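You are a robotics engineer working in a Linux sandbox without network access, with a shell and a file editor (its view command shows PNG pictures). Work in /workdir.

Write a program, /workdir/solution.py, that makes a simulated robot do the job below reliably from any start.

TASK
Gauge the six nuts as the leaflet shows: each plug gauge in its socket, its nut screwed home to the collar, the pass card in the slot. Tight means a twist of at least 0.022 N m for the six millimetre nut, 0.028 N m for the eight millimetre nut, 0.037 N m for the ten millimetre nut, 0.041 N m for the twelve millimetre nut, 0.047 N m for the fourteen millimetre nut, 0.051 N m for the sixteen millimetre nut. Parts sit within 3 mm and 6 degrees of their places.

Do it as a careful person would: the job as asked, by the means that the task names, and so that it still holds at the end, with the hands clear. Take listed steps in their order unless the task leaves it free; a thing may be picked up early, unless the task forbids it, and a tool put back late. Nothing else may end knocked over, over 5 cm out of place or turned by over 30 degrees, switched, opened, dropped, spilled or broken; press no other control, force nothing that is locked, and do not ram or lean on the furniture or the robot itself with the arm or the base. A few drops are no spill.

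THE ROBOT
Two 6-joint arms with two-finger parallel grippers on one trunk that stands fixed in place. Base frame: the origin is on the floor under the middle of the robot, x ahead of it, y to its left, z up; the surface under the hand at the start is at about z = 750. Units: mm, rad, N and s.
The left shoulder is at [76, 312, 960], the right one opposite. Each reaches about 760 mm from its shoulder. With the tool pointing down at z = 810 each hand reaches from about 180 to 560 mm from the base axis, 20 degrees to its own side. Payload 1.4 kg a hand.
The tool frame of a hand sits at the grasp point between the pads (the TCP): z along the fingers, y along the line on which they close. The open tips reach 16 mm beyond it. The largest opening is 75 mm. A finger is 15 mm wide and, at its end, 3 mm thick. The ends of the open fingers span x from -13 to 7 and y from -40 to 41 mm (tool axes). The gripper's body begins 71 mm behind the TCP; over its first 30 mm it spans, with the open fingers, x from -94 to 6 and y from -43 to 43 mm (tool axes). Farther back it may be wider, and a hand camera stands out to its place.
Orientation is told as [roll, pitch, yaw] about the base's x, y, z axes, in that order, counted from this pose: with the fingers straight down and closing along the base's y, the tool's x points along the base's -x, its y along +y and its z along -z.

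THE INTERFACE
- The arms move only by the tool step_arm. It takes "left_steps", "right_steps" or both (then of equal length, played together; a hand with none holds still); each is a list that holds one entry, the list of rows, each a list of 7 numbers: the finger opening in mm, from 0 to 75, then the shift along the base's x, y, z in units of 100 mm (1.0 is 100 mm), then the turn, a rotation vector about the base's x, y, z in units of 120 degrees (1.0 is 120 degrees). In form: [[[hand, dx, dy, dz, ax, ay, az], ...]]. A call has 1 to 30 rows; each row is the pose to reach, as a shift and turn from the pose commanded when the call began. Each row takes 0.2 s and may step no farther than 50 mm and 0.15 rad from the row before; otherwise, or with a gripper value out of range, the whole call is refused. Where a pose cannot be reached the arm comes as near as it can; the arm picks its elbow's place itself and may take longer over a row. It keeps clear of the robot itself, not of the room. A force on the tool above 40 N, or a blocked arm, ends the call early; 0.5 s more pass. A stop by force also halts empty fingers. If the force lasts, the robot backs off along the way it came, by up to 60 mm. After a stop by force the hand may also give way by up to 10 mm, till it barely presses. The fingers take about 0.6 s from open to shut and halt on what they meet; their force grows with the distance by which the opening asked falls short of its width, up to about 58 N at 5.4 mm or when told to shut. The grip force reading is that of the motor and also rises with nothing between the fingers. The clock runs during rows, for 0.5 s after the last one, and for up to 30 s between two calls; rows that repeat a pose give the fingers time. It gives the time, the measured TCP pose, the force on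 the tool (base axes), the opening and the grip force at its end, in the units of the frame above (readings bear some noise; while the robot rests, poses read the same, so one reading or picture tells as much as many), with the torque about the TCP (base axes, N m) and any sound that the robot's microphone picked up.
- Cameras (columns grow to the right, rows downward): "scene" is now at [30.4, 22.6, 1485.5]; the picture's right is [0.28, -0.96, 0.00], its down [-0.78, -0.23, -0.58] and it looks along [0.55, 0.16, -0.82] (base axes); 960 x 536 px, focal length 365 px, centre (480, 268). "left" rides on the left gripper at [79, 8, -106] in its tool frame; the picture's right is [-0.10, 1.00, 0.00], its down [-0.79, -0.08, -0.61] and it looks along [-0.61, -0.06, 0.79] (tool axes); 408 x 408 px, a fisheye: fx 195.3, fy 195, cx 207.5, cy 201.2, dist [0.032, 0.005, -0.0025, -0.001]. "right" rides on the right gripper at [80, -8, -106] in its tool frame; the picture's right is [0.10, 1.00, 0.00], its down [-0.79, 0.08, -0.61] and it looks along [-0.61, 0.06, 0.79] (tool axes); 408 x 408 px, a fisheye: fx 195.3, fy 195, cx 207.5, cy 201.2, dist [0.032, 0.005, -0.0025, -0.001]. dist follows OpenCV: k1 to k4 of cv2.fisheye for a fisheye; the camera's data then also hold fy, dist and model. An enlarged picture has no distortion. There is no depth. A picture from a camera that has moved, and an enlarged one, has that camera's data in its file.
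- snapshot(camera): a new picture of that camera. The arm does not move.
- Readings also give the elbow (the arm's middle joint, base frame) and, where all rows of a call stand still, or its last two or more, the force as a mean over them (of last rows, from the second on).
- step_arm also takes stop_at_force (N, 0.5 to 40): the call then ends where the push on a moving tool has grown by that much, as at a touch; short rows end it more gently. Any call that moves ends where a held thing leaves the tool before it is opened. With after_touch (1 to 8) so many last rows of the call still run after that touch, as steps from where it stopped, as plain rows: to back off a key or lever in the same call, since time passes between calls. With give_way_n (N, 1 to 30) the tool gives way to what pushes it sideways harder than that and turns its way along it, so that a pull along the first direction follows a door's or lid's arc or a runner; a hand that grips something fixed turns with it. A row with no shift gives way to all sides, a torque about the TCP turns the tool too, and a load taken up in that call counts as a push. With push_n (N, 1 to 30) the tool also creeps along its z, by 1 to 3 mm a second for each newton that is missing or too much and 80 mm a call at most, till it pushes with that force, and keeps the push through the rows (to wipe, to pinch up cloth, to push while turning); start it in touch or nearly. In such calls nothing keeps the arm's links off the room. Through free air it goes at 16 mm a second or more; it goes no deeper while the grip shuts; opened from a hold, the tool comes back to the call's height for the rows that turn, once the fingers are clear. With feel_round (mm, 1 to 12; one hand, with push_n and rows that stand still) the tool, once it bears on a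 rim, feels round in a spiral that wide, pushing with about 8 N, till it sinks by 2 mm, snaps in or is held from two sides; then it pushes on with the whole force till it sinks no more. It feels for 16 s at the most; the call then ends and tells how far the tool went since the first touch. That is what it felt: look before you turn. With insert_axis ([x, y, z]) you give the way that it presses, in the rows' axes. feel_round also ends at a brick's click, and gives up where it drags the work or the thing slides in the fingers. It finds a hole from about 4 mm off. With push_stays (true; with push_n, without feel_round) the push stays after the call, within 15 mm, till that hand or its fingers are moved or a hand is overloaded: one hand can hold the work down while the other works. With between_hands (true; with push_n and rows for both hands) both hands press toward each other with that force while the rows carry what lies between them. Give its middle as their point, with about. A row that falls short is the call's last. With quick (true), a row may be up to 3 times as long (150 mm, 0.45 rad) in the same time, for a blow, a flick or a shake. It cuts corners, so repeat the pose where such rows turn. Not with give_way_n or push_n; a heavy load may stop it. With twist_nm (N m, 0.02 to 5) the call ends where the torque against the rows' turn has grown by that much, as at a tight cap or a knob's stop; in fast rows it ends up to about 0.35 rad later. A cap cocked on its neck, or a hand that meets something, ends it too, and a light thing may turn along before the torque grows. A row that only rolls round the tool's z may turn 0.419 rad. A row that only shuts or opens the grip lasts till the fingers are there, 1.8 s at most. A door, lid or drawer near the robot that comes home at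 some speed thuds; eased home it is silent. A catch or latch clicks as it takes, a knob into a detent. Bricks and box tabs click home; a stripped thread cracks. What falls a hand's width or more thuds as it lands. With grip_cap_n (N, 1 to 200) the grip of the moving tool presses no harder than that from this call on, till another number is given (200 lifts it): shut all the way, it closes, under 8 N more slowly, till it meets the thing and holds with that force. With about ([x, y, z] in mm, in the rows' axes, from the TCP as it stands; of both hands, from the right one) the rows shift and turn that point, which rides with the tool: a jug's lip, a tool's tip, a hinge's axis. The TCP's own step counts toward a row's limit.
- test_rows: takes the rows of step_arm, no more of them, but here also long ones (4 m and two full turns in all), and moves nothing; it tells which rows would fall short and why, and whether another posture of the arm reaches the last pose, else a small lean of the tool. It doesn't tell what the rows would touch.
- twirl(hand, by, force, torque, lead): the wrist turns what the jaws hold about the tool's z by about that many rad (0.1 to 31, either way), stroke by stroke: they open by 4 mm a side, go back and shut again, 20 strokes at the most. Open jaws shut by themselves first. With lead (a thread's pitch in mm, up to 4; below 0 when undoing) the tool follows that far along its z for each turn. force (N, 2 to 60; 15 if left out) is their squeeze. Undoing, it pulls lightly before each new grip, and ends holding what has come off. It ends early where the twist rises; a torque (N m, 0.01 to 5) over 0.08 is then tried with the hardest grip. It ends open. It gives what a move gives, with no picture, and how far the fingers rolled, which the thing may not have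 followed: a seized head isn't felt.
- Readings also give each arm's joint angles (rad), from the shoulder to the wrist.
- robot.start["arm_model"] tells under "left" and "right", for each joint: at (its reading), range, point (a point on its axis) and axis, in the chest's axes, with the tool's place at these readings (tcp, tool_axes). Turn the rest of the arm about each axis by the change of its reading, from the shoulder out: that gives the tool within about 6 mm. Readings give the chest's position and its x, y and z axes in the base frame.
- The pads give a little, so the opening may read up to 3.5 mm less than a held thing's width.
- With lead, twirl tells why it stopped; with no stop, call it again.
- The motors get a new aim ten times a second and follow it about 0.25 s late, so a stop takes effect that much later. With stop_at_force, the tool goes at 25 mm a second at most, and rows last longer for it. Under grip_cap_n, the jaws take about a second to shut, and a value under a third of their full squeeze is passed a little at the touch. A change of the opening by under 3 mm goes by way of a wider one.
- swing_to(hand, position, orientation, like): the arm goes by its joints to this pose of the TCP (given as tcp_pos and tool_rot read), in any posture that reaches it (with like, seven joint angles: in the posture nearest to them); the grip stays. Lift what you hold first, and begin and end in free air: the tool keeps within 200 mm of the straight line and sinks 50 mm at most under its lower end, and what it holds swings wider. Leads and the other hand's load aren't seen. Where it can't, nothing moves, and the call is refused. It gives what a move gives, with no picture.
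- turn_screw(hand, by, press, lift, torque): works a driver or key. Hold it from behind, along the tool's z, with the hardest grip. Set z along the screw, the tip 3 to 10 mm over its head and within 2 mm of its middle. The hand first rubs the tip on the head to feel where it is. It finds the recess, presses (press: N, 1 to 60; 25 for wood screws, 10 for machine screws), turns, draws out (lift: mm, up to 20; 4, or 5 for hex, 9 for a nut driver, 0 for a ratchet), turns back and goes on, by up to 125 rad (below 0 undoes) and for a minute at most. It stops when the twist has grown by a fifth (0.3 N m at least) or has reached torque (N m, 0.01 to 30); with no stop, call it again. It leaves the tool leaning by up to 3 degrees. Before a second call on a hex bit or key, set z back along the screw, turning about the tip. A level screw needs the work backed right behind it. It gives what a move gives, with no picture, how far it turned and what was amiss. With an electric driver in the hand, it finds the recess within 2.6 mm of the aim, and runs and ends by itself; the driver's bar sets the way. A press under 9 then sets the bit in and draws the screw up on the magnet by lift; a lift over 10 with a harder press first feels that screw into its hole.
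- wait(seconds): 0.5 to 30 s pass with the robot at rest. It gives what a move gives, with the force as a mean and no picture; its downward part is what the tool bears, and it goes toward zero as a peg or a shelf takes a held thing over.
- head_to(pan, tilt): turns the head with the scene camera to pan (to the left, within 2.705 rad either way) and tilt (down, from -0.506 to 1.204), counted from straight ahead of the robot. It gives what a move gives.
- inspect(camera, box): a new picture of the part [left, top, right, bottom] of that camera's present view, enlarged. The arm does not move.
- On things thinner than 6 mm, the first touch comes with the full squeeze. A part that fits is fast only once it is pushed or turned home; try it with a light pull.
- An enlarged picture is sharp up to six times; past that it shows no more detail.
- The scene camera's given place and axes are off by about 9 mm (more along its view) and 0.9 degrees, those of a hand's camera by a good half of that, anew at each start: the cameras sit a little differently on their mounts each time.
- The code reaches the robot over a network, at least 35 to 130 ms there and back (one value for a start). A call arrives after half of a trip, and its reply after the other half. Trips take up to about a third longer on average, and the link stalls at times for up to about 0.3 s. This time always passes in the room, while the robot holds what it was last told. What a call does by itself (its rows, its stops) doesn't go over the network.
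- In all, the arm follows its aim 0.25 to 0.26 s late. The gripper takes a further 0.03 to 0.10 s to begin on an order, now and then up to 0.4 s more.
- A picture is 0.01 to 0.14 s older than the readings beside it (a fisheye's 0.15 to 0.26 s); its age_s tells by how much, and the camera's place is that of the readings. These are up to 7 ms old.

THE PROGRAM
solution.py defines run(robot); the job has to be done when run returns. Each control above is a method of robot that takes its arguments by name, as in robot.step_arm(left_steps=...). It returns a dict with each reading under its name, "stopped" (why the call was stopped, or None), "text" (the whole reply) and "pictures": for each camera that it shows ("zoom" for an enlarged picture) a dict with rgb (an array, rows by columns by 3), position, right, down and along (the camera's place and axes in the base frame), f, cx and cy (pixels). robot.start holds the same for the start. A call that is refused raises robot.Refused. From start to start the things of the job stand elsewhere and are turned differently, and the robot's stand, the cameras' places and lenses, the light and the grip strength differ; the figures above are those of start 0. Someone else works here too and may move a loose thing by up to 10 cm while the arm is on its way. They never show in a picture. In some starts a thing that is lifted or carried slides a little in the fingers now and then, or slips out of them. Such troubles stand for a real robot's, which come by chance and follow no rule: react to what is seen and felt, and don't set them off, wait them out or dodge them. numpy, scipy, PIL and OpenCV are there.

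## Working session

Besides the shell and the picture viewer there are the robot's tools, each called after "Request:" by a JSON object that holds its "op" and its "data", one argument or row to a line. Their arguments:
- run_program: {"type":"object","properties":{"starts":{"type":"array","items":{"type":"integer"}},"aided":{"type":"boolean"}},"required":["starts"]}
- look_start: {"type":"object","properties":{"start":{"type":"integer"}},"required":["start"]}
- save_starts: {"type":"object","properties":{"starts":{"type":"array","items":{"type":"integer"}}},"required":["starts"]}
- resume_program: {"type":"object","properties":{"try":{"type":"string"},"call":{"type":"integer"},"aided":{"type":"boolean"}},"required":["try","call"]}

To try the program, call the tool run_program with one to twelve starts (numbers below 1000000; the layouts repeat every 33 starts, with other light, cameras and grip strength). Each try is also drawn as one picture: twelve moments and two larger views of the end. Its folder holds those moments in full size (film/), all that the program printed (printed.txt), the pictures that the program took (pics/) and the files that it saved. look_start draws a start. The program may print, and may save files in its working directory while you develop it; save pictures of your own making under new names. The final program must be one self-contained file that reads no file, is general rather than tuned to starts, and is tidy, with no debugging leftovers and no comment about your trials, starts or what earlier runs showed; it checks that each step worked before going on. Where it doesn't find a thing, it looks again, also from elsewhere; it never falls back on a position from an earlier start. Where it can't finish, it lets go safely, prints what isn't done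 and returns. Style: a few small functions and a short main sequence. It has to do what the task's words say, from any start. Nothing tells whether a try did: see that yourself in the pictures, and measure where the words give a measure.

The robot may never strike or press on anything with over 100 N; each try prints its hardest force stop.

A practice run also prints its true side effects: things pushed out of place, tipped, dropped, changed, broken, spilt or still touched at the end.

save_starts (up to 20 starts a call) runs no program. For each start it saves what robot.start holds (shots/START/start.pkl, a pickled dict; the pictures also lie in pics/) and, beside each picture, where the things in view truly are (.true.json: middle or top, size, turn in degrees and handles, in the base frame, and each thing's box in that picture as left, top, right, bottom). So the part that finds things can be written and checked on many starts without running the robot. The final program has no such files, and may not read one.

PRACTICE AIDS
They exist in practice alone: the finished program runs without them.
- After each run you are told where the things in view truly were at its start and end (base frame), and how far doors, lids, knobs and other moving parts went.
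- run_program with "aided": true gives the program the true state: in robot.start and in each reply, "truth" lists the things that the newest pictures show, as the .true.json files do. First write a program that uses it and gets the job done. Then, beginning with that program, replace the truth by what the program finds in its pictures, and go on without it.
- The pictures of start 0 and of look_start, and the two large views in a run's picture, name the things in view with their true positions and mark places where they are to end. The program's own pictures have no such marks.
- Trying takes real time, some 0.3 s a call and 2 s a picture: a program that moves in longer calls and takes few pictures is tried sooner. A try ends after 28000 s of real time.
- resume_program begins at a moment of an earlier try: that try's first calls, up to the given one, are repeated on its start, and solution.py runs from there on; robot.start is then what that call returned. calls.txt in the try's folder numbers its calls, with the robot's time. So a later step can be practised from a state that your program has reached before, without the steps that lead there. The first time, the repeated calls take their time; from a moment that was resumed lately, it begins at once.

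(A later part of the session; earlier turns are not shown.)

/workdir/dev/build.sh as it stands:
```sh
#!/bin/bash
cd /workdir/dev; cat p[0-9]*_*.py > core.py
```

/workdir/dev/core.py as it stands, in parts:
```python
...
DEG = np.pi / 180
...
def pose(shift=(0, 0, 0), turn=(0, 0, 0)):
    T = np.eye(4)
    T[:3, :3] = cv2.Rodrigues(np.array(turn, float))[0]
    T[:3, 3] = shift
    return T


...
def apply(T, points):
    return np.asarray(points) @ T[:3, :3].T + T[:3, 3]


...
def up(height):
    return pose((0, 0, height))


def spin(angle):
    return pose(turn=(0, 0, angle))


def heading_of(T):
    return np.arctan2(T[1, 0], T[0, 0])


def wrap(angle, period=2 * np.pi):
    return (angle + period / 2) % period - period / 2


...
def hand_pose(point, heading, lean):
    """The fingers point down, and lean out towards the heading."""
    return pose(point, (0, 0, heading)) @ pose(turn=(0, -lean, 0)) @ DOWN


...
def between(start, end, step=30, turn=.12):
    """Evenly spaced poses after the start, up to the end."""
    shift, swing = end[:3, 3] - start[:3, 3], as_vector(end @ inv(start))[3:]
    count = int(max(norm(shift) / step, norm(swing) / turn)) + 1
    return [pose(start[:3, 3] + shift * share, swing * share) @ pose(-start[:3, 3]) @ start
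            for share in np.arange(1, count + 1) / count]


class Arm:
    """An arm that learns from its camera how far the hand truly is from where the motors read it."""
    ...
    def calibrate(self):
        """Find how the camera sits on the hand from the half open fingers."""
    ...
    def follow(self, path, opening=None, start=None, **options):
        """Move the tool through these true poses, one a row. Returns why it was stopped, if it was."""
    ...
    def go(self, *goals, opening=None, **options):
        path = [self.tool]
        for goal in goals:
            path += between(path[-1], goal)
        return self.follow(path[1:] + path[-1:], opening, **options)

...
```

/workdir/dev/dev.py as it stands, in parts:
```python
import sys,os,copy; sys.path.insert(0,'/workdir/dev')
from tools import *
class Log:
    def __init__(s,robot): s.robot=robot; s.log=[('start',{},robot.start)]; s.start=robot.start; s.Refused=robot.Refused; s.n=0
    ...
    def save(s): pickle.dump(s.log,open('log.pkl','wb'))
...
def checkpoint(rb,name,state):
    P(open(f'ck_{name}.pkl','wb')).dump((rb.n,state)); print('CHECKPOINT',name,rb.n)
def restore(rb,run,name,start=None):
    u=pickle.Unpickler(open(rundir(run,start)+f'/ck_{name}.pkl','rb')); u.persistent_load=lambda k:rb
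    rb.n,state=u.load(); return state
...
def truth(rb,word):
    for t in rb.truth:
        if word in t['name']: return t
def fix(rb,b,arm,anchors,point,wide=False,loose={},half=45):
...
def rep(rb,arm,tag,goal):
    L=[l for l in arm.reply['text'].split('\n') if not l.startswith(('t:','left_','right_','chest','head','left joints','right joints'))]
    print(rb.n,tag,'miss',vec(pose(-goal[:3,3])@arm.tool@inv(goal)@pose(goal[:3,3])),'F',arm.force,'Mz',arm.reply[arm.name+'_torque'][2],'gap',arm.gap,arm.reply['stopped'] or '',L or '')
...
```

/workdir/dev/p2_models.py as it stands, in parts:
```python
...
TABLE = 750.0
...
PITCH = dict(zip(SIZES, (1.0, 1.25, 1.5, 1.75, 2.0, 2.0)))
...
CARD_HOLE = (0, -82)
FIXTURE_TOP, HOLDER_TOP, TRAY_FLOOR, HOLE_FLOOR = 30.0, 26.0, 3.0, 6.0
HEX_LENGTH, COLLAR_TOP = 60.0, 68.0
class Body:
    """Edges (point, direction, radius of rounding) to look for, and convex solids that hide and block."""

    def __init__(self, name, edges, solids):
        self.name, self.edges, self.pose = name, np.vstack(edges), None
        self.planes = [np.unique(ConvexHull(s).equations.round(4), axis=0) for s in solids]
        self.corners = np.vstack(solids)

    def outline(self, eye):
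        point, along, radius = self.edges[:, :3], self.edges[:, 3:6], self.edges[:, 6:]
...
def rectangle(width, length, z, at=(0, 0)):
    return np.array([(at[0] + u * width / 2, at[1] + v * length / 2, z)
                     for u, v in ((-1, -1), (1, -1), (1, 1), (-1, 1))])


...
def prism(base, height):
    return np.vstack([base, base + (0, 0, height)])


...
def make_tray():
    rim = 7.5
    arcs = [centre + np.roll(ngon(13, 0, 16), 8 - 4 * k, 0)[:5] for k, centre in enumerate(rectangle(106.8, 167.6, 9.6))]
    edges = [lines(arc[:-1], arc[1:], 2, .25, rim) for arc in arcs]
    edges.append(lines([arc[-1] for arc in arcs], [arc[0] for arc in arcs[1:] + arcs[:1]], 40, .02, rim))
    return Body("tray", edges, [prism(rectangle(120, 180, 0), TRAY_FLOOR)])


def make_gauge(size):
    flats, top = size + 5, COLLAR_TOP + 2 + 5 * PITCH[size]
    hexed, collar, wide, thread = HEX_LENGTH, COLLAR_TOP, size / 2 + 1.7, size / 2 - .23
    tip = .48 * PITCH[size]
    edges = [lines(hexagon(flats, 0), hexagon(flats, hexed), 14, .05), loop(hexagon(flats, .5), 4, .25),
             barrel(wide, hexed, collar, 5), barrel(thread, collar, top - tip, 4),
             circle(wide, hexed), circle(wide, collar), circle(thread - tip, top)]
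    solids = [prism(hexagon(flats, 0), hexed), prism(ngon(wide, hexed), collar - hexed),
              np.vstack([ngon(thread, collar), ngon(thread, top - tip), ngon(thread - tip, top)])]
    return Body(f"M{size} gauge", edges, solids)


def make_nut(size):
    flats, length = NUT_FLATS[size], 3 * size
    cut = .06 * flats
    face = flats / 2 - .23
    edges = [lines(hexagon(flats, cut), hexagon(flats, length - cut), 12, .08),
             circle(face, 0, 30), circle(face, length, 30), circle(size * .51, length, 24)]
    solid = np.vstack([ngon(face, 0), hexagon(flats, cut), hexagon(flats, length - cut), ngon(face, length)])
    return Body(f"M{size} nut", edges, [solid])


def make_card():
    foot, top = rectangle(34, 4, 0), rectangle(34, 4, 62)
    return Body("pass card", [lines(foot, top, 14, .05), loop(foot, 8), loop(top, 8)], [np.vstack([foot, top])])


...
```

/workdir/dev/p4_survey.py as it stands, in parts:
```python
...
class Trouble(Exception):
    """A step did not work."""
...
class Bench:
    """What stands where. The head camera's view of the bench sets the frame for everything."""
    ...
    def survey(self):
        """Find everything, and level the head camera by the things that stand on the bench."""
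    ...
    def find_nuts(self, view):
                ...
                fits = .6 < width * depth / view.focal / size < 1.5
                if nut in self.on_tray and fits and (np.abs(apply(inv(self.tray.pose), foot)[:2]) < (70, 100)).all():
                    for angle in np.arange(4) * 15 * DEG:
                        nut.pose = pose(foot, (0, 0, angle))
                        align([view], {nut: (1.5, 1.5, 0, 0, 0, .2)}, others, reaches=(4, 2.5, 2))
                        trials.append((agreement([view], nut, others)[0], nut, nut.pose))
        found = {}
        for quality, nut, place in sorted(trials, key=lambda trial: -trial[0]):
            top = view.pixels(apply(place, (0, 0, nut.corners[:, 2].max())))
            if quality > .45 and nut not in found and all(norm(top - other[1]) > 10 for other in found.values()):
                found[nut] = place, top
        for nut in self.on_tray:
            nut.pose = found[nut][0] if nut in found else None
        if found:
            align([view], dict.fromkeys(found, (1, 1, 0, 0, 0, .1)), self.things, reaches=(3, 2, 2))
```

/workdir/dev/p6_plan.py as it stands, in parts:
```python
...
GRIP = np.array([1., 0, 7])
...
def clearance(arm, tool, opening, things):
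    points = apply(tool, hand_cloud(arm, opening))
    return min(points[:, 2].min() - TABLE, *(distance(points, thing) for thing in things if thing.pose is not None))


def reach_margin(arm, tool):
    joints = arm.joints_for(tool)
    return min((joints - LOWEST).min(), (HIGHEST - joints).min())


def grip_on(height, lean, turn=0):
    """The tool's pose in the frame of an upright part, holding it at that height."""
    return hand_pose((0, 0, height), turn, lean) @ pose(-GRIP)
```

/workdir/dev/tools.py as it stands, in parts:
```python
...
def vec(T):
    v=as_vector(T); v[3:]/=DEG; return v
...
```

View /workdir/pics/a.png

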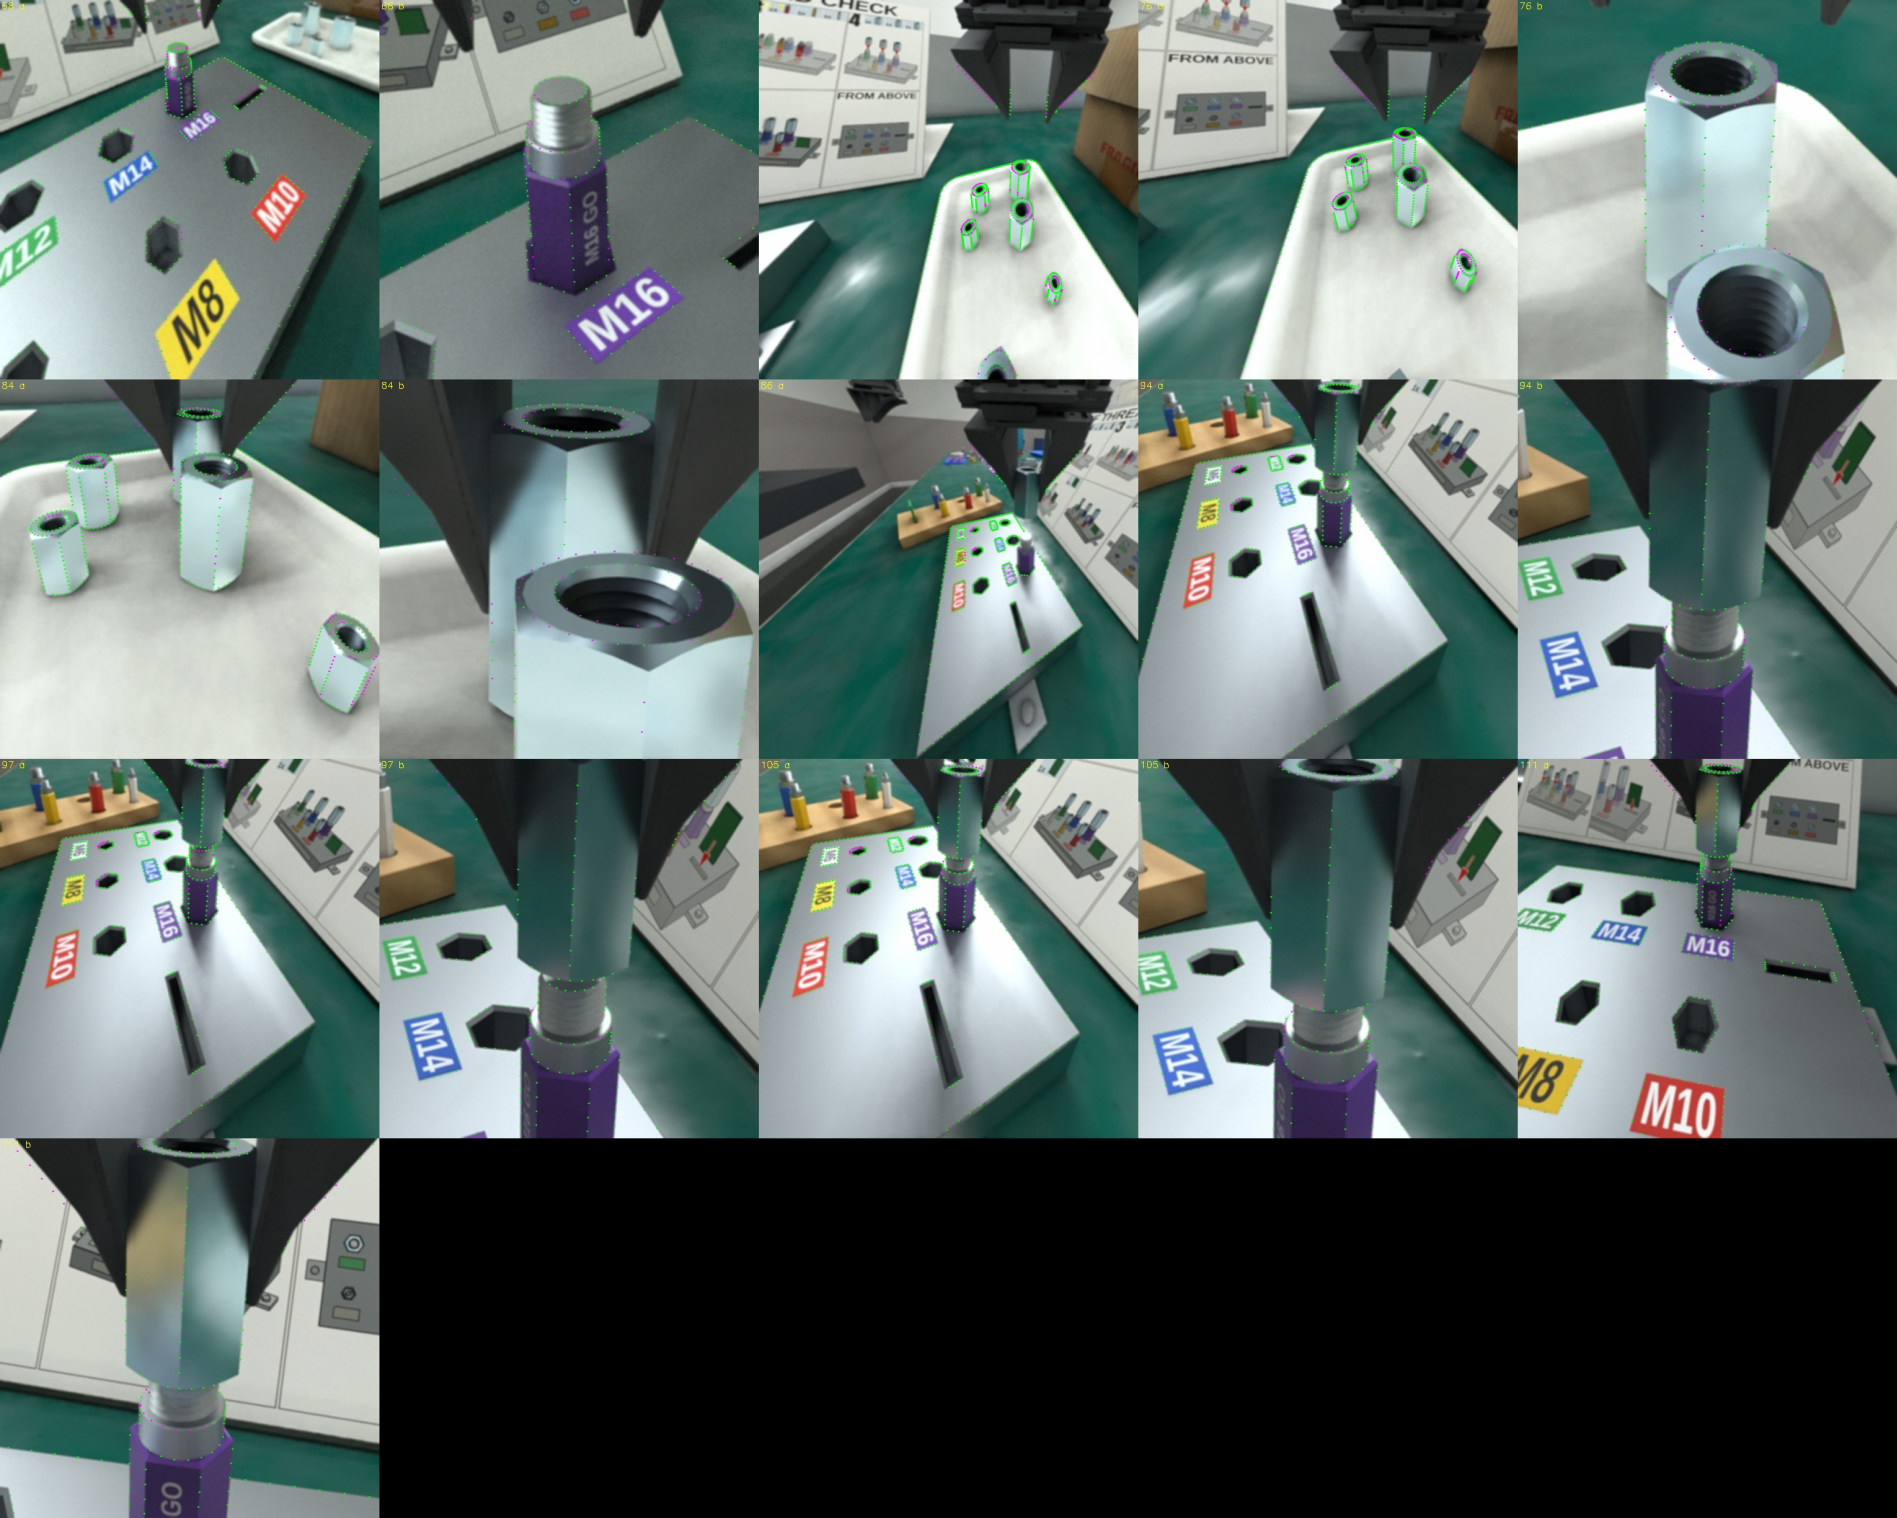

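```bash
cd /workdir; tail -3 runs/008_start0/calls.txt; cat > solution.py <<'E'
import sys; sys.path.insert(0,'/workdir/dev')
from dev import *
def run(robot):
    rb=Log(robot)
    try: main(rb)
    finally: rb.save()
def main(rb):
    b,arms=restore(rb,8,'nuton')
    a=arms['right']; g=b.gauges[16]; n=b.nuts[16]; F=b.fixture; lean=32*DEG
    top=apply(g.pose,(0,0,80)); rad=np.arctan2(top[1]+300,top[0]-60); H=inv(a.in_hand)
    seat=lambda z,ang: pose(top+(0,0,z),(0,0,rad+ang*DEG))@H
    def look():
        fix(rb,b,a,[F],top+(0,0,10),loose={g:(.5,.5,1,.01,.01,.05),n:(1,1,1,.02,.02,.05)},half=55)
        t=truth(rb,'sixteen'); print('    nut',t['centre'],t['yaw'],t['tilt'],truth(rb,'purple')['yaw'],vec(inv(g.pose)@n.pose))
    z0=-7
    for z in (-9,-11,-13,-15):
        a.follow(between(seat(z0,30),seat(z,30),.7),start=True); z0=z; rep(rb,a,f'z{z}',seat(0,30))
    look()
    for ang in (30,15,0,-15):
        a.follow([seat(z,ang-d) for d in (5,10,15)],start=True); rep(rb,a,f'a{ang-15}',seat(0,ang-15))
    look()
    checkpoint(rb,'turned',(b,arms))
    a.follow(between(seat(z,-30),seat(-5,-30),2),start=True); rep(rb,a,'ease',seat(0,-30))
    a.held=None
    a.follow([seat(-5,-30)]*3,40,start=True); rep(rb,a,'open',seat(0,-30))
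    look()
    for k in range(4):
        a.follow([seat(-5,-30+d) for d in np.arange(7.5,61,7.5)],40,start=True); rep(rb,a,'back',seat(0,30))
        a.follow([seat(-5,30)]*2,0,start=True); rep(rb,a,'shut',seat(0,30))
        a.follow([seat(-7,30-d) for d in np.arange(7.5,61,7.5)],0,start=True); rep(rb,a,'turn',seat(0,-30))
        a.follow([seat(-5,-30)]*2,40,start=True)
        n.pose=n.pose; look()
    checkpoint(rb,'turned2',(b,arms))
E
```

```text
109 119.8 s step_arm
110 119.9 s inspect
111 120.0 s inspect
```

Request:
{"op": "resume_program", "data": {
  "try": "008_start0",
  "call": 105,
  "aided": true
}}

```text
start 0: the program ran to its end; ended at 160 s after 40 calls; force stops 0; side effects: none; picture: runs/009_start0/film.png
truly, at the start (base frame, mm): white plug gauge middle [509.0, 216.0, 793.0], turned -70.0 degrees; yellow plug gauge middle [406.0, 179.0, 794.0], turned -70.0 degrees; red plug gauge middle [458.0, 198.0, 795.0], turned -70.0 degrees; green plug gauge middle [490.0, 269.0, 795.0], turned -70.0 degrees; blue plug gauge middle [387.0, 232.0, 796.0], turned -70.0 degrees; purple plug gauge middle [438.0, 250.0, 796.0], turned -70.0 degrees; green pass card middle [347.0, 188.0, 787.0], turned -70.0 degrees; six millimetre nut middle [450.0, -294.0, 762.0], turned 41.0 degrees; eight millimetre nut middle [506.0, -230.0, 765.0], turned -105.0 degrees; ten millimetre nut middle [539.0, -240.0, 768.0], turned -87.0 degrees; twelve millimetre nut middle [429.0, -245.0, 771.0], turned -87.0 degrees; fourteen millimetre nut middle [494.0, -279.0, 774.0], turned -77.0 degrees; sixteen millimetre nut middle [541.0, -292.0, 777.0], turned -87.0 degrees; small open cardboard box middle [503.0, -543.0, 867.0], turned 90.0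 degrees; first off tray middle [485.0, -269.0, 758.0], turned -87.0 degrees; wooden gauge holder middle [425.0, 215.0, 763.0], turned -70.0 degrees
truly, at the end (base frame, mm): white plug gauge middle [509.0, 216.0, 793.0], turned -70.0 degrees; yellow plug gauge middle [406.0, 179.0, 794.0], turned -70.0 degrees; red plug gauge middle [458.0, 198.0, 795.0], turned -70.0 degrees; green plug gauge middle [490.0, 269.0, 795.0], turned -70.0 degrees; blue plug gauge middle [387.0, 232.0, 796.0], turned -70.0 degrees; purple plug gauge middle [526.0, -20.0, 797.0], turned -93.0 degrees; green pass card middle [347.0, 188.0, 787.0], turned -70.0 degrees; six millimetre nut middle [450.0, -294.0, 762.0], turned 41.0 degrees; eight millimetre nut middle [506.0, -230.0, 765.0], turned -105.0 degrees; ten millimetre nut middle [539.0, -240.0, 768.0], turned -87.0 degrees; twelve millimetre nut middle [429.0, -245.0, 771.0], turned -87.0 degrees; fourteen millimetre nut middle [494.0, -279.0, 774.0], turned -77.0 degrees; sixteen millimetre nut middle [526.0, -20.0, 859.0], turned 61.0 degrees; leaflet middle [718.0, 47.0, 883.0], turned -94.0 degrees; wooden gauge holder middle [425.0, 215.0, 763.0], turned -70.0 degrees; first off tray middle [485.0, -269.0, 758.0], turned -87.0 degrees
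]
    nut [526.0, -18.0, 861.0] -58.0 1 -91.0 [-0.2   0.73 79.11 -0.88  0.12 92.37]
CHECKPOINT turned 117
118 ease miss [ 0.76  2.08 -0.42 -1.48 -0.77  0.29] F [-8.7 -6.9 -2.6] Mz 0.03 gap 23.8  
119 open miss [ 0.5   2.73 -0.05 -1.23 -0.61  0.34] F [-2.3 -1.6 -0.4] Mz 0.04 gap 39.8  
121 fix [ 0.16 -0.54  0.37  0.07  0.04  0.08] [0.99, 0.89, 0.4] [ 0.38 -0.25 -0.05  0.3   0.91  0.24] [ 0.39 -0.22 -0.79  0.11  0.13  0.04]
    nut [526.0, -20.0, 860.0] -58.0 0 -90.0 [-2.32  1.9  78.65 -2.2  -0.01 91.73]
122 back miss [ 3.78  4.49  5.05  0.93 -1.37  0.11] F [-7.6 -3.1 -0.6] Mz -0.09 gap 39.8  
123 shut miss [ 2.81  4.59  4.04  1.18 -1.2   0.19] F [-1.5  0.4  0.5] Mz 0.02 gap 23.8  
124 turn miss [ 6.09  1.48  3.78 -0.79 -1.83  0.28] F [2.6 1.6 1.7] Mz 0.06 gap 23.8  
127 fix [ 0.1   0.06  0.26  0.07 -0.05  0.06] [0.99, 0.83, 0.39] [ 0.09 -0.03 -0.09  0.02  0.09 -2.85] [-0.14 -0.12 -0.61 -0.18 -0.46 -1.65]
    nut [526.0, -20.0, 860.0] -119.0 0 -93.0 [-2.47  1.69 78.13 -2.05 -0.64 92.94]
128 back miss [ 4.03  4.77  6.08  1.13 -1.5   0.02] F [-9.4 -4.2 -0.5] Mz -0.08 gap 39.6  
129 shut miss [ 3.04  4.57  5.73  1.33 -1.18  0.1 ] F [-1.2  0.6 -0.3] Mz -0.04 gap 23.8  
130 turn miss [ 5.73  0.94  5.81 -0.86 -1.82  0.22] F [ 3.2  2.9 -0.3] Mz 0.01 gap 23.8  
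133 fix [-0.13  0.42 -0.28 -0.04  0.04  0.03] [0.99, 0.89, 0.39] [-0.18 -0.08  0.29 -0.01  0.02  0.08] [-0.46  0.14 -0.3   0.16  0.71 -2.29]
    nut [526.0, -20.0, 860.0] -179.0 0 -93.0 [-2.42  1.29 77.55 -2.48 -0.03 90.56]
134 back miss [ 4.07  5.21  6.62  1.03 -1.71  0.06] F [9.4 3.6 0.1] Mz -0.05 gap 39.6  
135 shut miss [ 2.88  5.3   5.91  1.28 -1.08  0.16] F [-2.4 -1.   0.1] Mz 0.0 gap 23.8  
136 turn miss [ 5.87  1.97  5.36 -0.91 -1.67  0.16] F [-7.7 -6.6  0. ] Mz 0.03 gap 23.8  
139 fix [-0.19 -0.17 -0.01  0.01  0.02  0.01] [0.99, 0.87, 0.42] [ 0.03  0.02 -0.07  0.03  0.02  0.38] [ 0.25 -0.33 -0.32 -0.16 -0.01  0.54]
    nut [526.0, -20.0, 859.0] 121.0 0 -92.0 [-2.14  1.56 77.3  -2.63 -0.14 90.71]
140 back miss [ 4.14  4.65  6.18  0.95 -1.82 -0.06] F [-4.2 -2.7  0.7] Mz -0.06 gap 39.6  
141 shut miss [ 3.13  5.24  6.44  1.23 -1.14  0.13] F [1.8 1.3 1.6] Mz -0.03 gap 23.8  
142 turn miss [ 5.93  2.02  6.25 -0.77 -2.06  0.23] F [-6.1 -5.   0.4] Mz 0.09 gap 23.8  
145 fix [-0.3  -0.58  0.2   0.01  0.03  0.04] [0.99, 0.85, 0.46] [ 0.   -0.01  0.13 -0.03  0.02 -0.3 ] [ 0.52 -0.65  0.19 -0.67 -1.    0.03]
    nut [526.0, -20.0, 859.0] 61.0 0 -93.0 [-1.54  2.06 77.37 -2.36 -1.49 91.06]
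CHECKPOINT turned2 145
```

```bash
cd /workdir; cat > solution.py <<'E'
import sys; sys.path.insert(0,'/workdir/dev')
from dev import *
def run(robot):
    rb=Log(robot)
    try: main(rb)
    finally: rb.save()
def main(rb):
    b,arms=restore(rb,9,'turned2')
    a=arms['right']; g=b.gauges[16]; n=b.nuts[16]; F=b.fixture; lean=32*DEG
    top=apply(g.pose,(0,0,80)); rad=np.arctan2(top[1]+300,top[0]-60); H=inv(a.in_hand)
    off=np.array([-4.5,-3,-4])
    seat=lambda z,ang: pose(top+off+(0,0,z),(0,0,rad+ang*DEG))@H
    n.pose=pose(top+(0,0,-2.6),(0,0,heading_of(n.pose)))
    def look():
        fix(rb,b,a,[F],top+(0,0,10),loose={g:(.5,.5,1,.01,.01,.05),n:(1,1,1,.02,.02,.05)},half=55)
        t=truth(rb,'sixteen'); print('    nut',t['centre'],t['yaw'],t['tilt'],truth(rb,'purple')['yaw'],vec(inv(g.pose)@n.pose))
    z=-5; t0=time.time(); stuck=0
    for k in range(36):
        path=[seat(z,-30)]+[seat(z,-30+d) for d in np.arange(7.5,61,7.5)]+[seat(z,30)]*2+[seat(z,30-d) for d in np.arange(7.5,31,7.5)]
        a.follow(path,[36]*10+[0]*5,start=True,grip_cap_n=12); g1=a.gap; m1=a.reply['right_torque'][2]
        a.follow([seat(z,-d) for d in np.arange(7.5,31,7.5)],0,start=True); z-=1/3; n.pose=up(-1/3)@n.pose
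        L=[l for l in a.reply['text'].split('\n') if not l.startswith(('t:','left_','right_','chest','head','left joints','right joints'))]
        print(k,g1,a.gap,m1,a.reply['right_torque'][2],a.reply['right_gripper_force'],(a.tool[:3,3]-seat(z,-30)[:3,3]+off).round(1),L or '')
        if max(g1,a.gap)>24.6: stuck+=1
        if k%10==9: look()
        if stuck==3: break
    print(time.time()-t0,a.reply['t'])
    a.follow([seat(z,-30)]*2,36,start=True); look()
    checkpoint(rb,'home',(b,arms))
    for cap in (12,25,58):
        path=[seat(z,-30+d) for d in np.arange(7.5,61,7.5)]+[seat(z,30)]*2
        a.follow(path,[36]*9+[0],start=True,grip_cap_n=cap)
        o=[]
        for d in range(5,61,5):
            a.follow([seat(z,30-d)],0,start=True); o.append((a.gap,a.reply['right_torque'][2]))
            L=[l for l in a.reply['text'].split('\n') if not l.startswith(('t:','left_','right_','chest','head','left joints','right joints'))]
            if L: o.append(L)
        print(cap,o); a.follow([seat(z,-30)]*2,36,start=True); look()
E
```

```text
(no output)
```

Request:
{"op": "resume_program", "data": {
  "try": "009_start0",
  "call": 145,
  "aided": true
}}

```text
start 0: the program ran to its end; ended at 399 s after 121 calls; force stops 0; side effects: none; picture: runs/010_start0/film.png
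truly, at the start (base frame, mm): white plug gauge middle [509.0, 216.0, 793.0], turned -70.0 degrees; yellow plug gauge middle [406.0, 179.0, 794.0], turned -70.0 degrees; red plug gauge middle [458.0, 198.0, 795.0], turned -70.0 degrees; green plug gauge middle [490.0, 269.0, 795.0], turned -70.0 degrees; blue plug gauge middle [387.0, 232.0, 796.0], turned -70.0 degrees; purple plug gauge middle [438.0, 250.0, 796.0], turned -70.0 degrees; green pass card middle [347.0, 188.0, 787.0], turned -70.0 degrees; six millimetre nut middle [450.0, -294.0, 762.0], turned 41.0 degrees; eight millimetre nut middle [506.0, -230.0, 765.0], turned -105.0 degrees; ten millimetre nut middle [539.0, -240.0, 768.0], turned -87.0 degrees; twelve millimetre nut middle [429.0, -245.0, 771.0], turned -87.0 degrees; fourteen millimetre nut middle [494.0, -279.0, 774.0], turned -77.0 degrees; sixteen millimetre nut middle [541.0, -292.0, 777.0], turned -87.0 degrees; small open cardboard box middle [503.0, -543.0, 867.0], turned 90.0 degrees; first off tray middle [485.0, -269.0, 758.0], turned -87.0 degrees; wooden gauge holder middle [425.0, 215.0, 763.0], turned -70.0 degrees
truly, at the end (base frame, mm): white plug gauge middle [509.0, 216.0, 793.0], turned -70.0 degrees; yellow plug gauge middle [406.0, 179.0, 794.0], turned -70.0 degrees; red plug gauge middle [458.0, 198.0, 795.0], turned -70.0 degrees; green plug gauge middle [490.0, 269.0, 795.0], turned -70.0 degrees; blue plug gauge middle [387.0, 232.0, 796.0], turned -70.0 degrees; purple plug gauge middle [526.0, -20.0, 797.0], turned -93.0 degrees; green pass card middle [347.0, 188.0, 787.0], turned -70.0 degrees; eight millimetre nut middle [506.0, -230.0, 765.0], turned -105.0 degrees; ten millimetre nut middle [539.0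, -240.0, 768.0], turned -87.0 degrees; twelve millimetre nut middle [429.0, -245.0, 771.0], turned -87.0 degrees; fourteen millimetre nut middle [494.0, -279.0, 774.0], turned -77.0 degrees; sixteen millimetre nut middle [526.0, -20.0, 849.0], turned 89.0 degrees; leaflet middle [718.0, 47.0, 883.0], turned -94.0 degrees; wooden gauge holder middle [425.0, 215.0, 763.0], turned -70.0 degrees; first off tray middle [485.0, -269.0, 758.0], turned -87.0 degrees
 
18 24.0 24.0 0.1 0.1 16.0 [1.3 1.4 7. ] 
19 24.0 24.0 0.1 0.11 15.6 [2.1 1.6 9.1] 
189 fix [ 0.09  0.28  0.14 -0.17  0.1  -0.33] [0.99, 0.45, 0.74] [ 0.59  0.21  0.1  -0.37  0.42  0.19] [ 1.04 -0.97 -0.42  0.04  0.47 -0.17]
    nut [526.0, -20.0, 852.0] -59.0 0 -94.0 [-0.27  1.49 70.24 -1.04  0.28 94.57]
20 23.8 23.8 0.08 0.07 15.6 [1.1 0.9 7.5] 
21 24.0 24.0 0.06 0.08 11.7 [0.9 1.5 6.8] 
22 24.0 24.0 0.05 0.08 15.1 [1.7 2.2 8.9] 
23 24.0 24.0 0.11 0.07 15.1 [0.8 1.4 6.3] 
24 24.0 24.0 0.08 0.12 15.2 [0.4 1.8 8.3] 
25 24.0 24.0 0.1 0.04 15.1 [1.2 1.9 8.5] 
26 24.0 24.0 0.05 0.12 15.5 [0.9 1.8 7.6] 
27 24.0 24.0 -0.04 0.06 15.9 [1.8 1.3 8.6] 
28 24.0 24.0 0.08 0.08 15.5 [1.6 1.  7.6] 
29 24.0 27.4 0.15 0.2 15.1 [1.  2.2 7.2] 
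211 fix [-0.15 -0.64 -0.22 -0.16 -0.01  0.24] [0.99, 0.96, 0.54] [-0.52 -0.2  -0.23  0.25 -0.48 -0.31] [-0.55  0.54  0.49  0.06 -0.32  0.41]
    nut [526.0, -20.0, 849.0] 87.0 0 -94.0 [ 0.32  1.4  67.62 -0.52  0.66 95.3 ]
30 24.0 27.4 0.02 0.24 13.1 [4.8 1.7 7.4] 
31 24.0 27.4 0.09 0.2 11.3 [4.8 1.6 7.6] 
257.14573645591736 351.3
218 fix [-0.06 -0.16  0.1   0.3  -0.11  0.15] [1.0, 0.94, 0.53] [-0.02 -0.01 -0.13 -0.02  0.04  0.12] [-1.56 -0.37  0.82 -0.04 -0.04  4.35]
    nut [526.0, -20.0, 849.0] 88.0 0 -94.0 [ 0.81 -0.13 67.91 -0.52  0.57 99.54]
CHECKPOINT home 218
12 [(27.6, 0.21), (27.4, 0.2), (26.9, 0.14), (24.7, -0.03), (24.0, 0.01), (24.0, 0.03), (24.0, 0.15), (24.7, 0.25), (25.4, 0.28), (26.2, 0.33), (26.9, 0.28), (27.1, 0.28)]
234 fix [ 0.36  0.84 -0.14  0.   -0.06 -0.04] [0.99, 0.94, 0.62] [-0.01 -0.01 -0.    0.02  0.01 -0.32] [ 1.14  0.08 -0.2  -0.16 -0.11  4.53]
    nut [526.0, -20.0, 849.0] 88.0 0 -94.0 [  0.52   1.01  67.71  -0.55   0.38 104.39]
25 [(27.4, 0.2), (27.1, 0.2), (26.9, 0.16), (24.0, 0.05), (23.8, 0.12), (23.8, 0.17), (23.8, 0.23), (24.0, 0.36), (24.7, 0.51), (25.7, 0.46), (26.2, 0.47), (26.9, 0.34)]
250 fix [-0.2  -0.54  0.15  0.04  0.03  0.01] [0.99, 0.91, 0.61] [-0.04 -0.01  0.02 -0.02  0.01 -0.12] [0.22 0.1  0.03 0.08 0.04 1.63]
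    nut [526.0, -20.0, 849.0] 88.0 0 -94.0 [  0.39   1.2   67.72  -0.52   0.46 106.14]
58 [(26.9, 0.49), (26.9, 0.48), (25.7, 0.01), (23.5, 0.11), (23.5, 0.18), (23.5, 0.22), (23.5, 0.34), (23.5, 0.64), (23.8, 0.83), (24.7, 1.0), (25.2, 0.96), (25.7, 0.85)]
266 fix [ 0.18  0.43 -0.26 -0.02 -0.02 -0.04] [1.0, 0.96, 0.67] [-0.01 -0.    0.01  0.   -0.    0.99] [-0.15  0.7  -0.01  0.14  0.03 10.91]
    nut [526.0, -20.0, 849.0] 89.0 0 -93.0 [ -0.21   0.87  67.69  -0.42   0.69 116.06]
```

```bash
cd /workdir; head -12 runs/009_start0/printed.txt; head -22 runs/010_start0/printed.txt; sed -n '146,152p' runs/010_start0/calls.txt
```

```text
106 z-9 miss [ 0.04  0.01 -0.43 -0.01  0.02  0.05] F [0.6 0.8 1.9] Mz 0.04 gap 23.8  
107 z-11 miss [ 0.04  0.01 -0.63 -0.01  0.02  0.05] F [-0.6 -1.   0.8] Mz 0.02 gap 23.8  
108 z-13 miss [ 0.33  0.37 -1.03  0.09 -0.04  0.1 ] F [0.7 0.7 3.1] Mz 0.0 gap 23.8  
109 z-15 miss [ 0.52  0.5  -1.08  0.29 -0.28 -0.13] F [ 1.5 -1.1  3.8] Mz 0.02 gap 23.8  
111 fix [-0.01  0.03 -0.22 -0.01 -0.01  0.02] [0.96, 0.87, 0.86] [ 0.03  0.09  0.23  0.   -0.24  0.07] [-0.25  0.18  0.66  0.    0.66 -0.14]
    nut [527.0, -19.0, 861.0] 1.0 0 -90.0 [ -0.13   0.22  79.56   0.14   0.12 150.64]
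112 a15 miss [ 0.8   1.22  0.14  0.13 -0.7  -0.17] F [7.8 2.7 2.4] Mz 0.08 gap 23.8  
113 a0 miss [ 1.16  1.08 -0.45 -0.15 -1.11  0.01] F [-3.7 -2.6  1.5] Mz 0.06 gap 23.8  
114 a-15 miss [ 0.89  1.26 -0.41 -0.42 -1.28  0.4 ] F [-4.1 -3.8 -0.2] Mz 0.01 gap 23.8  
115 a-30 miss [ 2.02 -0.03 -0.75 -1.03 -1.12  0.32] F [-8.  -6.1 -0.5] Mz 0.02 gap 23.8  
117 fix [ 1.22  1.33 -0.87  0.04  0.05 -0.5 ] [0.98, 0.82, 0.93] [-0.26 -0.08  0.14  0.11 -0.79 -0.39] [-0.19  1.07 -0.49 -0.29  0.92  0.49]
    nut [526.0, -18.0, 861.0] -58.0 1 -91.0 [-0.2   0.73 79.11 -0.88  0.12 92.37]
0 24.0 24.0 0.07 0.06 11.9 [2.6 1.1 7.6] 
1 24.0 24.0 0.08 0.11 15.8 [2.  1.6 7.1] 
2 23.8 23.8 0.09 0.15 15.2 [1.5 1.6 6. ] 
3 23.8 23.8 0.09 0.13 16.3 [1.4 1.3 6.3] 
4 24.0 24.0 0.09 0.09 16.1 [2.2 1.5 6.9] 
5 24.0 24.0 0.03 0.1 11.5 [2.4 1.6 7.3] 
6 24.0 24.0 0.1 0.1 15.4 [1.9 0.8 7.6] 
7 24.0 24.0 0.05 0.14 15.3 [1.9 1.6 7.2] 
8 24.0 24.0 -0.01 0.04 11.8 [2.3 0.4 7.9] 
9 24.0 24.0 0.1 0.1 11.2 [0.9 1.5 5.1] 
167 fix [ 0.59  0.04  0.2  -0.07  0.16 -0.04] [1.0, 0.9, 0.91] [ 0.01 -0.11  0.16  0.04 -0.04 -0.66] [ 0.95  0.05  0.19 -0.24  0.22  3.21]
    nut [526.0, -20.0, 856.0] -178.0 0 -94.0 [-0.05  1.07 74.09 -0.62  0.51 94.93]
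10 23.8 23.8 0.09 0.11 15.1 [0.9 2.5 6.4] 
11 24.0 24.0 0.09 0.06 15.7 [1.3 1.7 8. ] 
12 23.8 23.8 0.12 0.09 11.4 [2.1 1.4 8. ] 
13 24.0 24.0 0.07 0.06 16.3 [2.1 1.3 7.3] 
14 24.0 24.0 0.04 0.0 11.6 [1.7 0.1 6.9] 
15 24.0 24.0 0.05 0.07 12.3 [1.7 1.5 8.4] 
16 24.0 24.0 0.06 0.03 15.5 [1.  1.5 7.5] 
17 24.0 24.0 0.1 0.07 15.5 [1.4 1.3 7.3] 
18 24.0 24.0 0.1 0.1 16.0 [1.3 1.4 7. ] 
19 24.0 24.0 0.1 0.11 15.6 [2.1 1.6 9.1] 
146 164.9 s step_arm
147 166.3 s step_arm
148 170.8 s step_arm
149 172.2 s step_arm
150 176.6 s step_arm
151 178.1 s step_arm
152 182.5 s step_arm
```

```bash
cd /workdir; python3 - <<'E'
p='dev/p2_models.py'; s=open(p).read()
s=s.replace("FIXTURE_TOP, HOLDER_TOP, TRAY_FLOOR, HOLE_FLOOR = 30.0, 26.0, 3.0, 6.0","FIXTURE_TOP, SOCKET_FLOOR, HOLDER_TOP, HOLE_FLOOR, TRAY_FLOOR = 32.0, 7.0, 26.0, 6.0, 3.0")
s=s.replace('''    return Body("tray", edges, [prism(rectangle(120, 180, 0), TRAY_FLOOR)])''','''    walls = [prism(rectangle(12, 190, 0, (u, 0)), 16) for u in (-66, 66)] + [prism(rectangle(130, 12, 0, (0, v)), 16) for v in (-96, 96)]
    return Body("tray", edges, [prism(rectangle(120, 180, 0), TRAY_FLOOR), *walls])''')
s=s.replace('''def make_gauge(size):
    flats, top = size + 5, COLLAR_TOP + 2 + 5 * PITCH[size]''','''def gauge_length(size):
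    return COLLAR_TOP + 2 + 5 * PITCH[size]


def make_gauge(size):
    flats, top = size + 5, gauge_length(size)''')
s=s.replace('''    def __init__(self, name, edges, solids):
        self.name, self.edges, self.pose = name, np.vstack(edges), None
''','''    def __init__(self, name, edges, solids, width=0, ways=6):
        self.name, self.edges, self.pose = name, np.vstack(edges), None
        self.width, self.ways = width, ways  # across the faces to grip, and how many such faces there are
''')
s=s.replace('''Body(f"M{size} gauge", edges, solids)''','''Body(f"M{size} gauge", edges, solids, flats)''')
s=s.replace('''Body(f"M{size} nut", edges, [solid])''','''Body(f"M{size} nut", edges, [solid], flats)''')
s=s.replace('''[np.vstack([foot, top])])''','''[np.vstack([foot, top])], 4, 2)''')
s=s.replace('''        self.corners = np.vstack(solids)
''','''        self.corners = np.vstack(solids)
        self.length = self.corners[:, 2].max()
''')
open(p,'w').write(s)
p='dev/p4_survey.py'; s=open(p).read()
s=s.replace("nut.corners[:, 2].max()","nut.length")
open(p,'w').write(s)
E
cat >> dev/p6_plan.py <<'E'
def ways_round(place, ways):
    return [place @ spin(2 * np.pi * k / ways) for k in range(ways)]


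def bearing(arm, place):
    """How far the place's heading is from pointing away from the arm's shoulder."""
    return wrap(heading_of(place) - np.arctan2(place[1, 3] - 300 * arm.side, place[0, 3] - 60))


def ease(arm, part, grip, places, things, sweep=(0,)):
    """The best of these poses of the part to have the hand at, with a merit in mm of room."""
    merits = []
    for place in places:
        tools = [place @ spin(angle) @ grip for angle in sweep]
        merit = 70 * min(reach_margin(arm, at) for tool in tools for at in (tool, cruising(tool, part, grip)))
        if merit > 0:
            merit = min(merit, 12, *(clearance(arm, tool, open_width(part), things) for tool in tools))
        merits.append(merit - 1.5 * abs(bearing(arm, place)))
    return max(merits), places[np.argmax(merits)]


def cruising(tool, part, grip):
    return up(CRUISE + apply(grip, GRIP)[2] * (part.length > 50) - tool[2, 3]) @ tool


def open_width(part):
    return part.width * 1.16 + 11


def choose_grip(arms, bench, part, heights, targets, sweep=(0,)):
    """The arm, the grip, and which way round to take the part and to put it down."""
    things = [thing for thing in bench.things if thing is not part] + bench.bounds()
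    options = []
    for arm in arms:
        for lean in np.arange(-20 if part.ways == 2 else 20, 53, 4) * DEG:
            for height in heights:
                grip = grip_on(height, lean)
                taking, source = ease(arm, part, grip, ways_round(part.pose, part.ways), things)
                if taking > -5:
                    putting, target = ease(arm, part, grip, targets, things, sweep)
                    merit = min(taking, putting) + .1 * (taking + putting) - 3 * abs(lean - .4) - .1 * abs(height - heights[0])
                    options.append((merit, arm, grip, source, target))
    if not options or max(option[0] for option in options) < -3:
        raise Trouble(f"there is no room to move the {part.name}")
    return max(options, key=lambda option: option[0])


E
sed -i 's/^GRIP = np.array.*/GRIP = np.array([1., 0, 7])\nCRUISE = TABLE + 150/' dev/p6_plan.py
cat >> dev/p4_survey.py <<'E'
    def bounds(self):
        """Walls beside the holder and the tray, as other things stand beyond them."""
        ys = np.concatenate([apply(base.pose, base.corners)[:, 1] for base in (self.holder, self.tray)])
        walls = [Body("wall", [np.zeros((0, 7))], [prism(rectangle(600, 200, 0), 240)]) for _ in range(2)]
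        walls[0].pose, walls[1].pose = pose((600, ys.min() - 140, TABLE)), pose((600, ys.max() + 170, TABLE))
        return walls


E
python3 - <<'E'
p='/workdir/dev/p4_survey.py'; s=open(p).read()
s=s.replace("\n\n\n    def bounds","\n\n    def bounds"); open(p,'w').write(s)
E
dev/build.sh
cat > solution.py <<'E'
import sys; sys.path.insert(0,'/workdir/dev')
from dev import *
def run(robot):
    rb=Log(robot)
    arms={h:Arm(rb,h) for h in ('left','right')}
    for a in arms.values():
        a.go(hand_pose((190,480*a.side,1000),0,0)); a.calibrate()
    rb.head_to(pan=-0.12,tilt=1.0)
    b=Bench(rb); b.survey()
    checkpoint(rb,'survey',(b,arms)); rb.save()
    print([t.name for t in b.things if t.pose is None])
E
```

```text
(no output)
```

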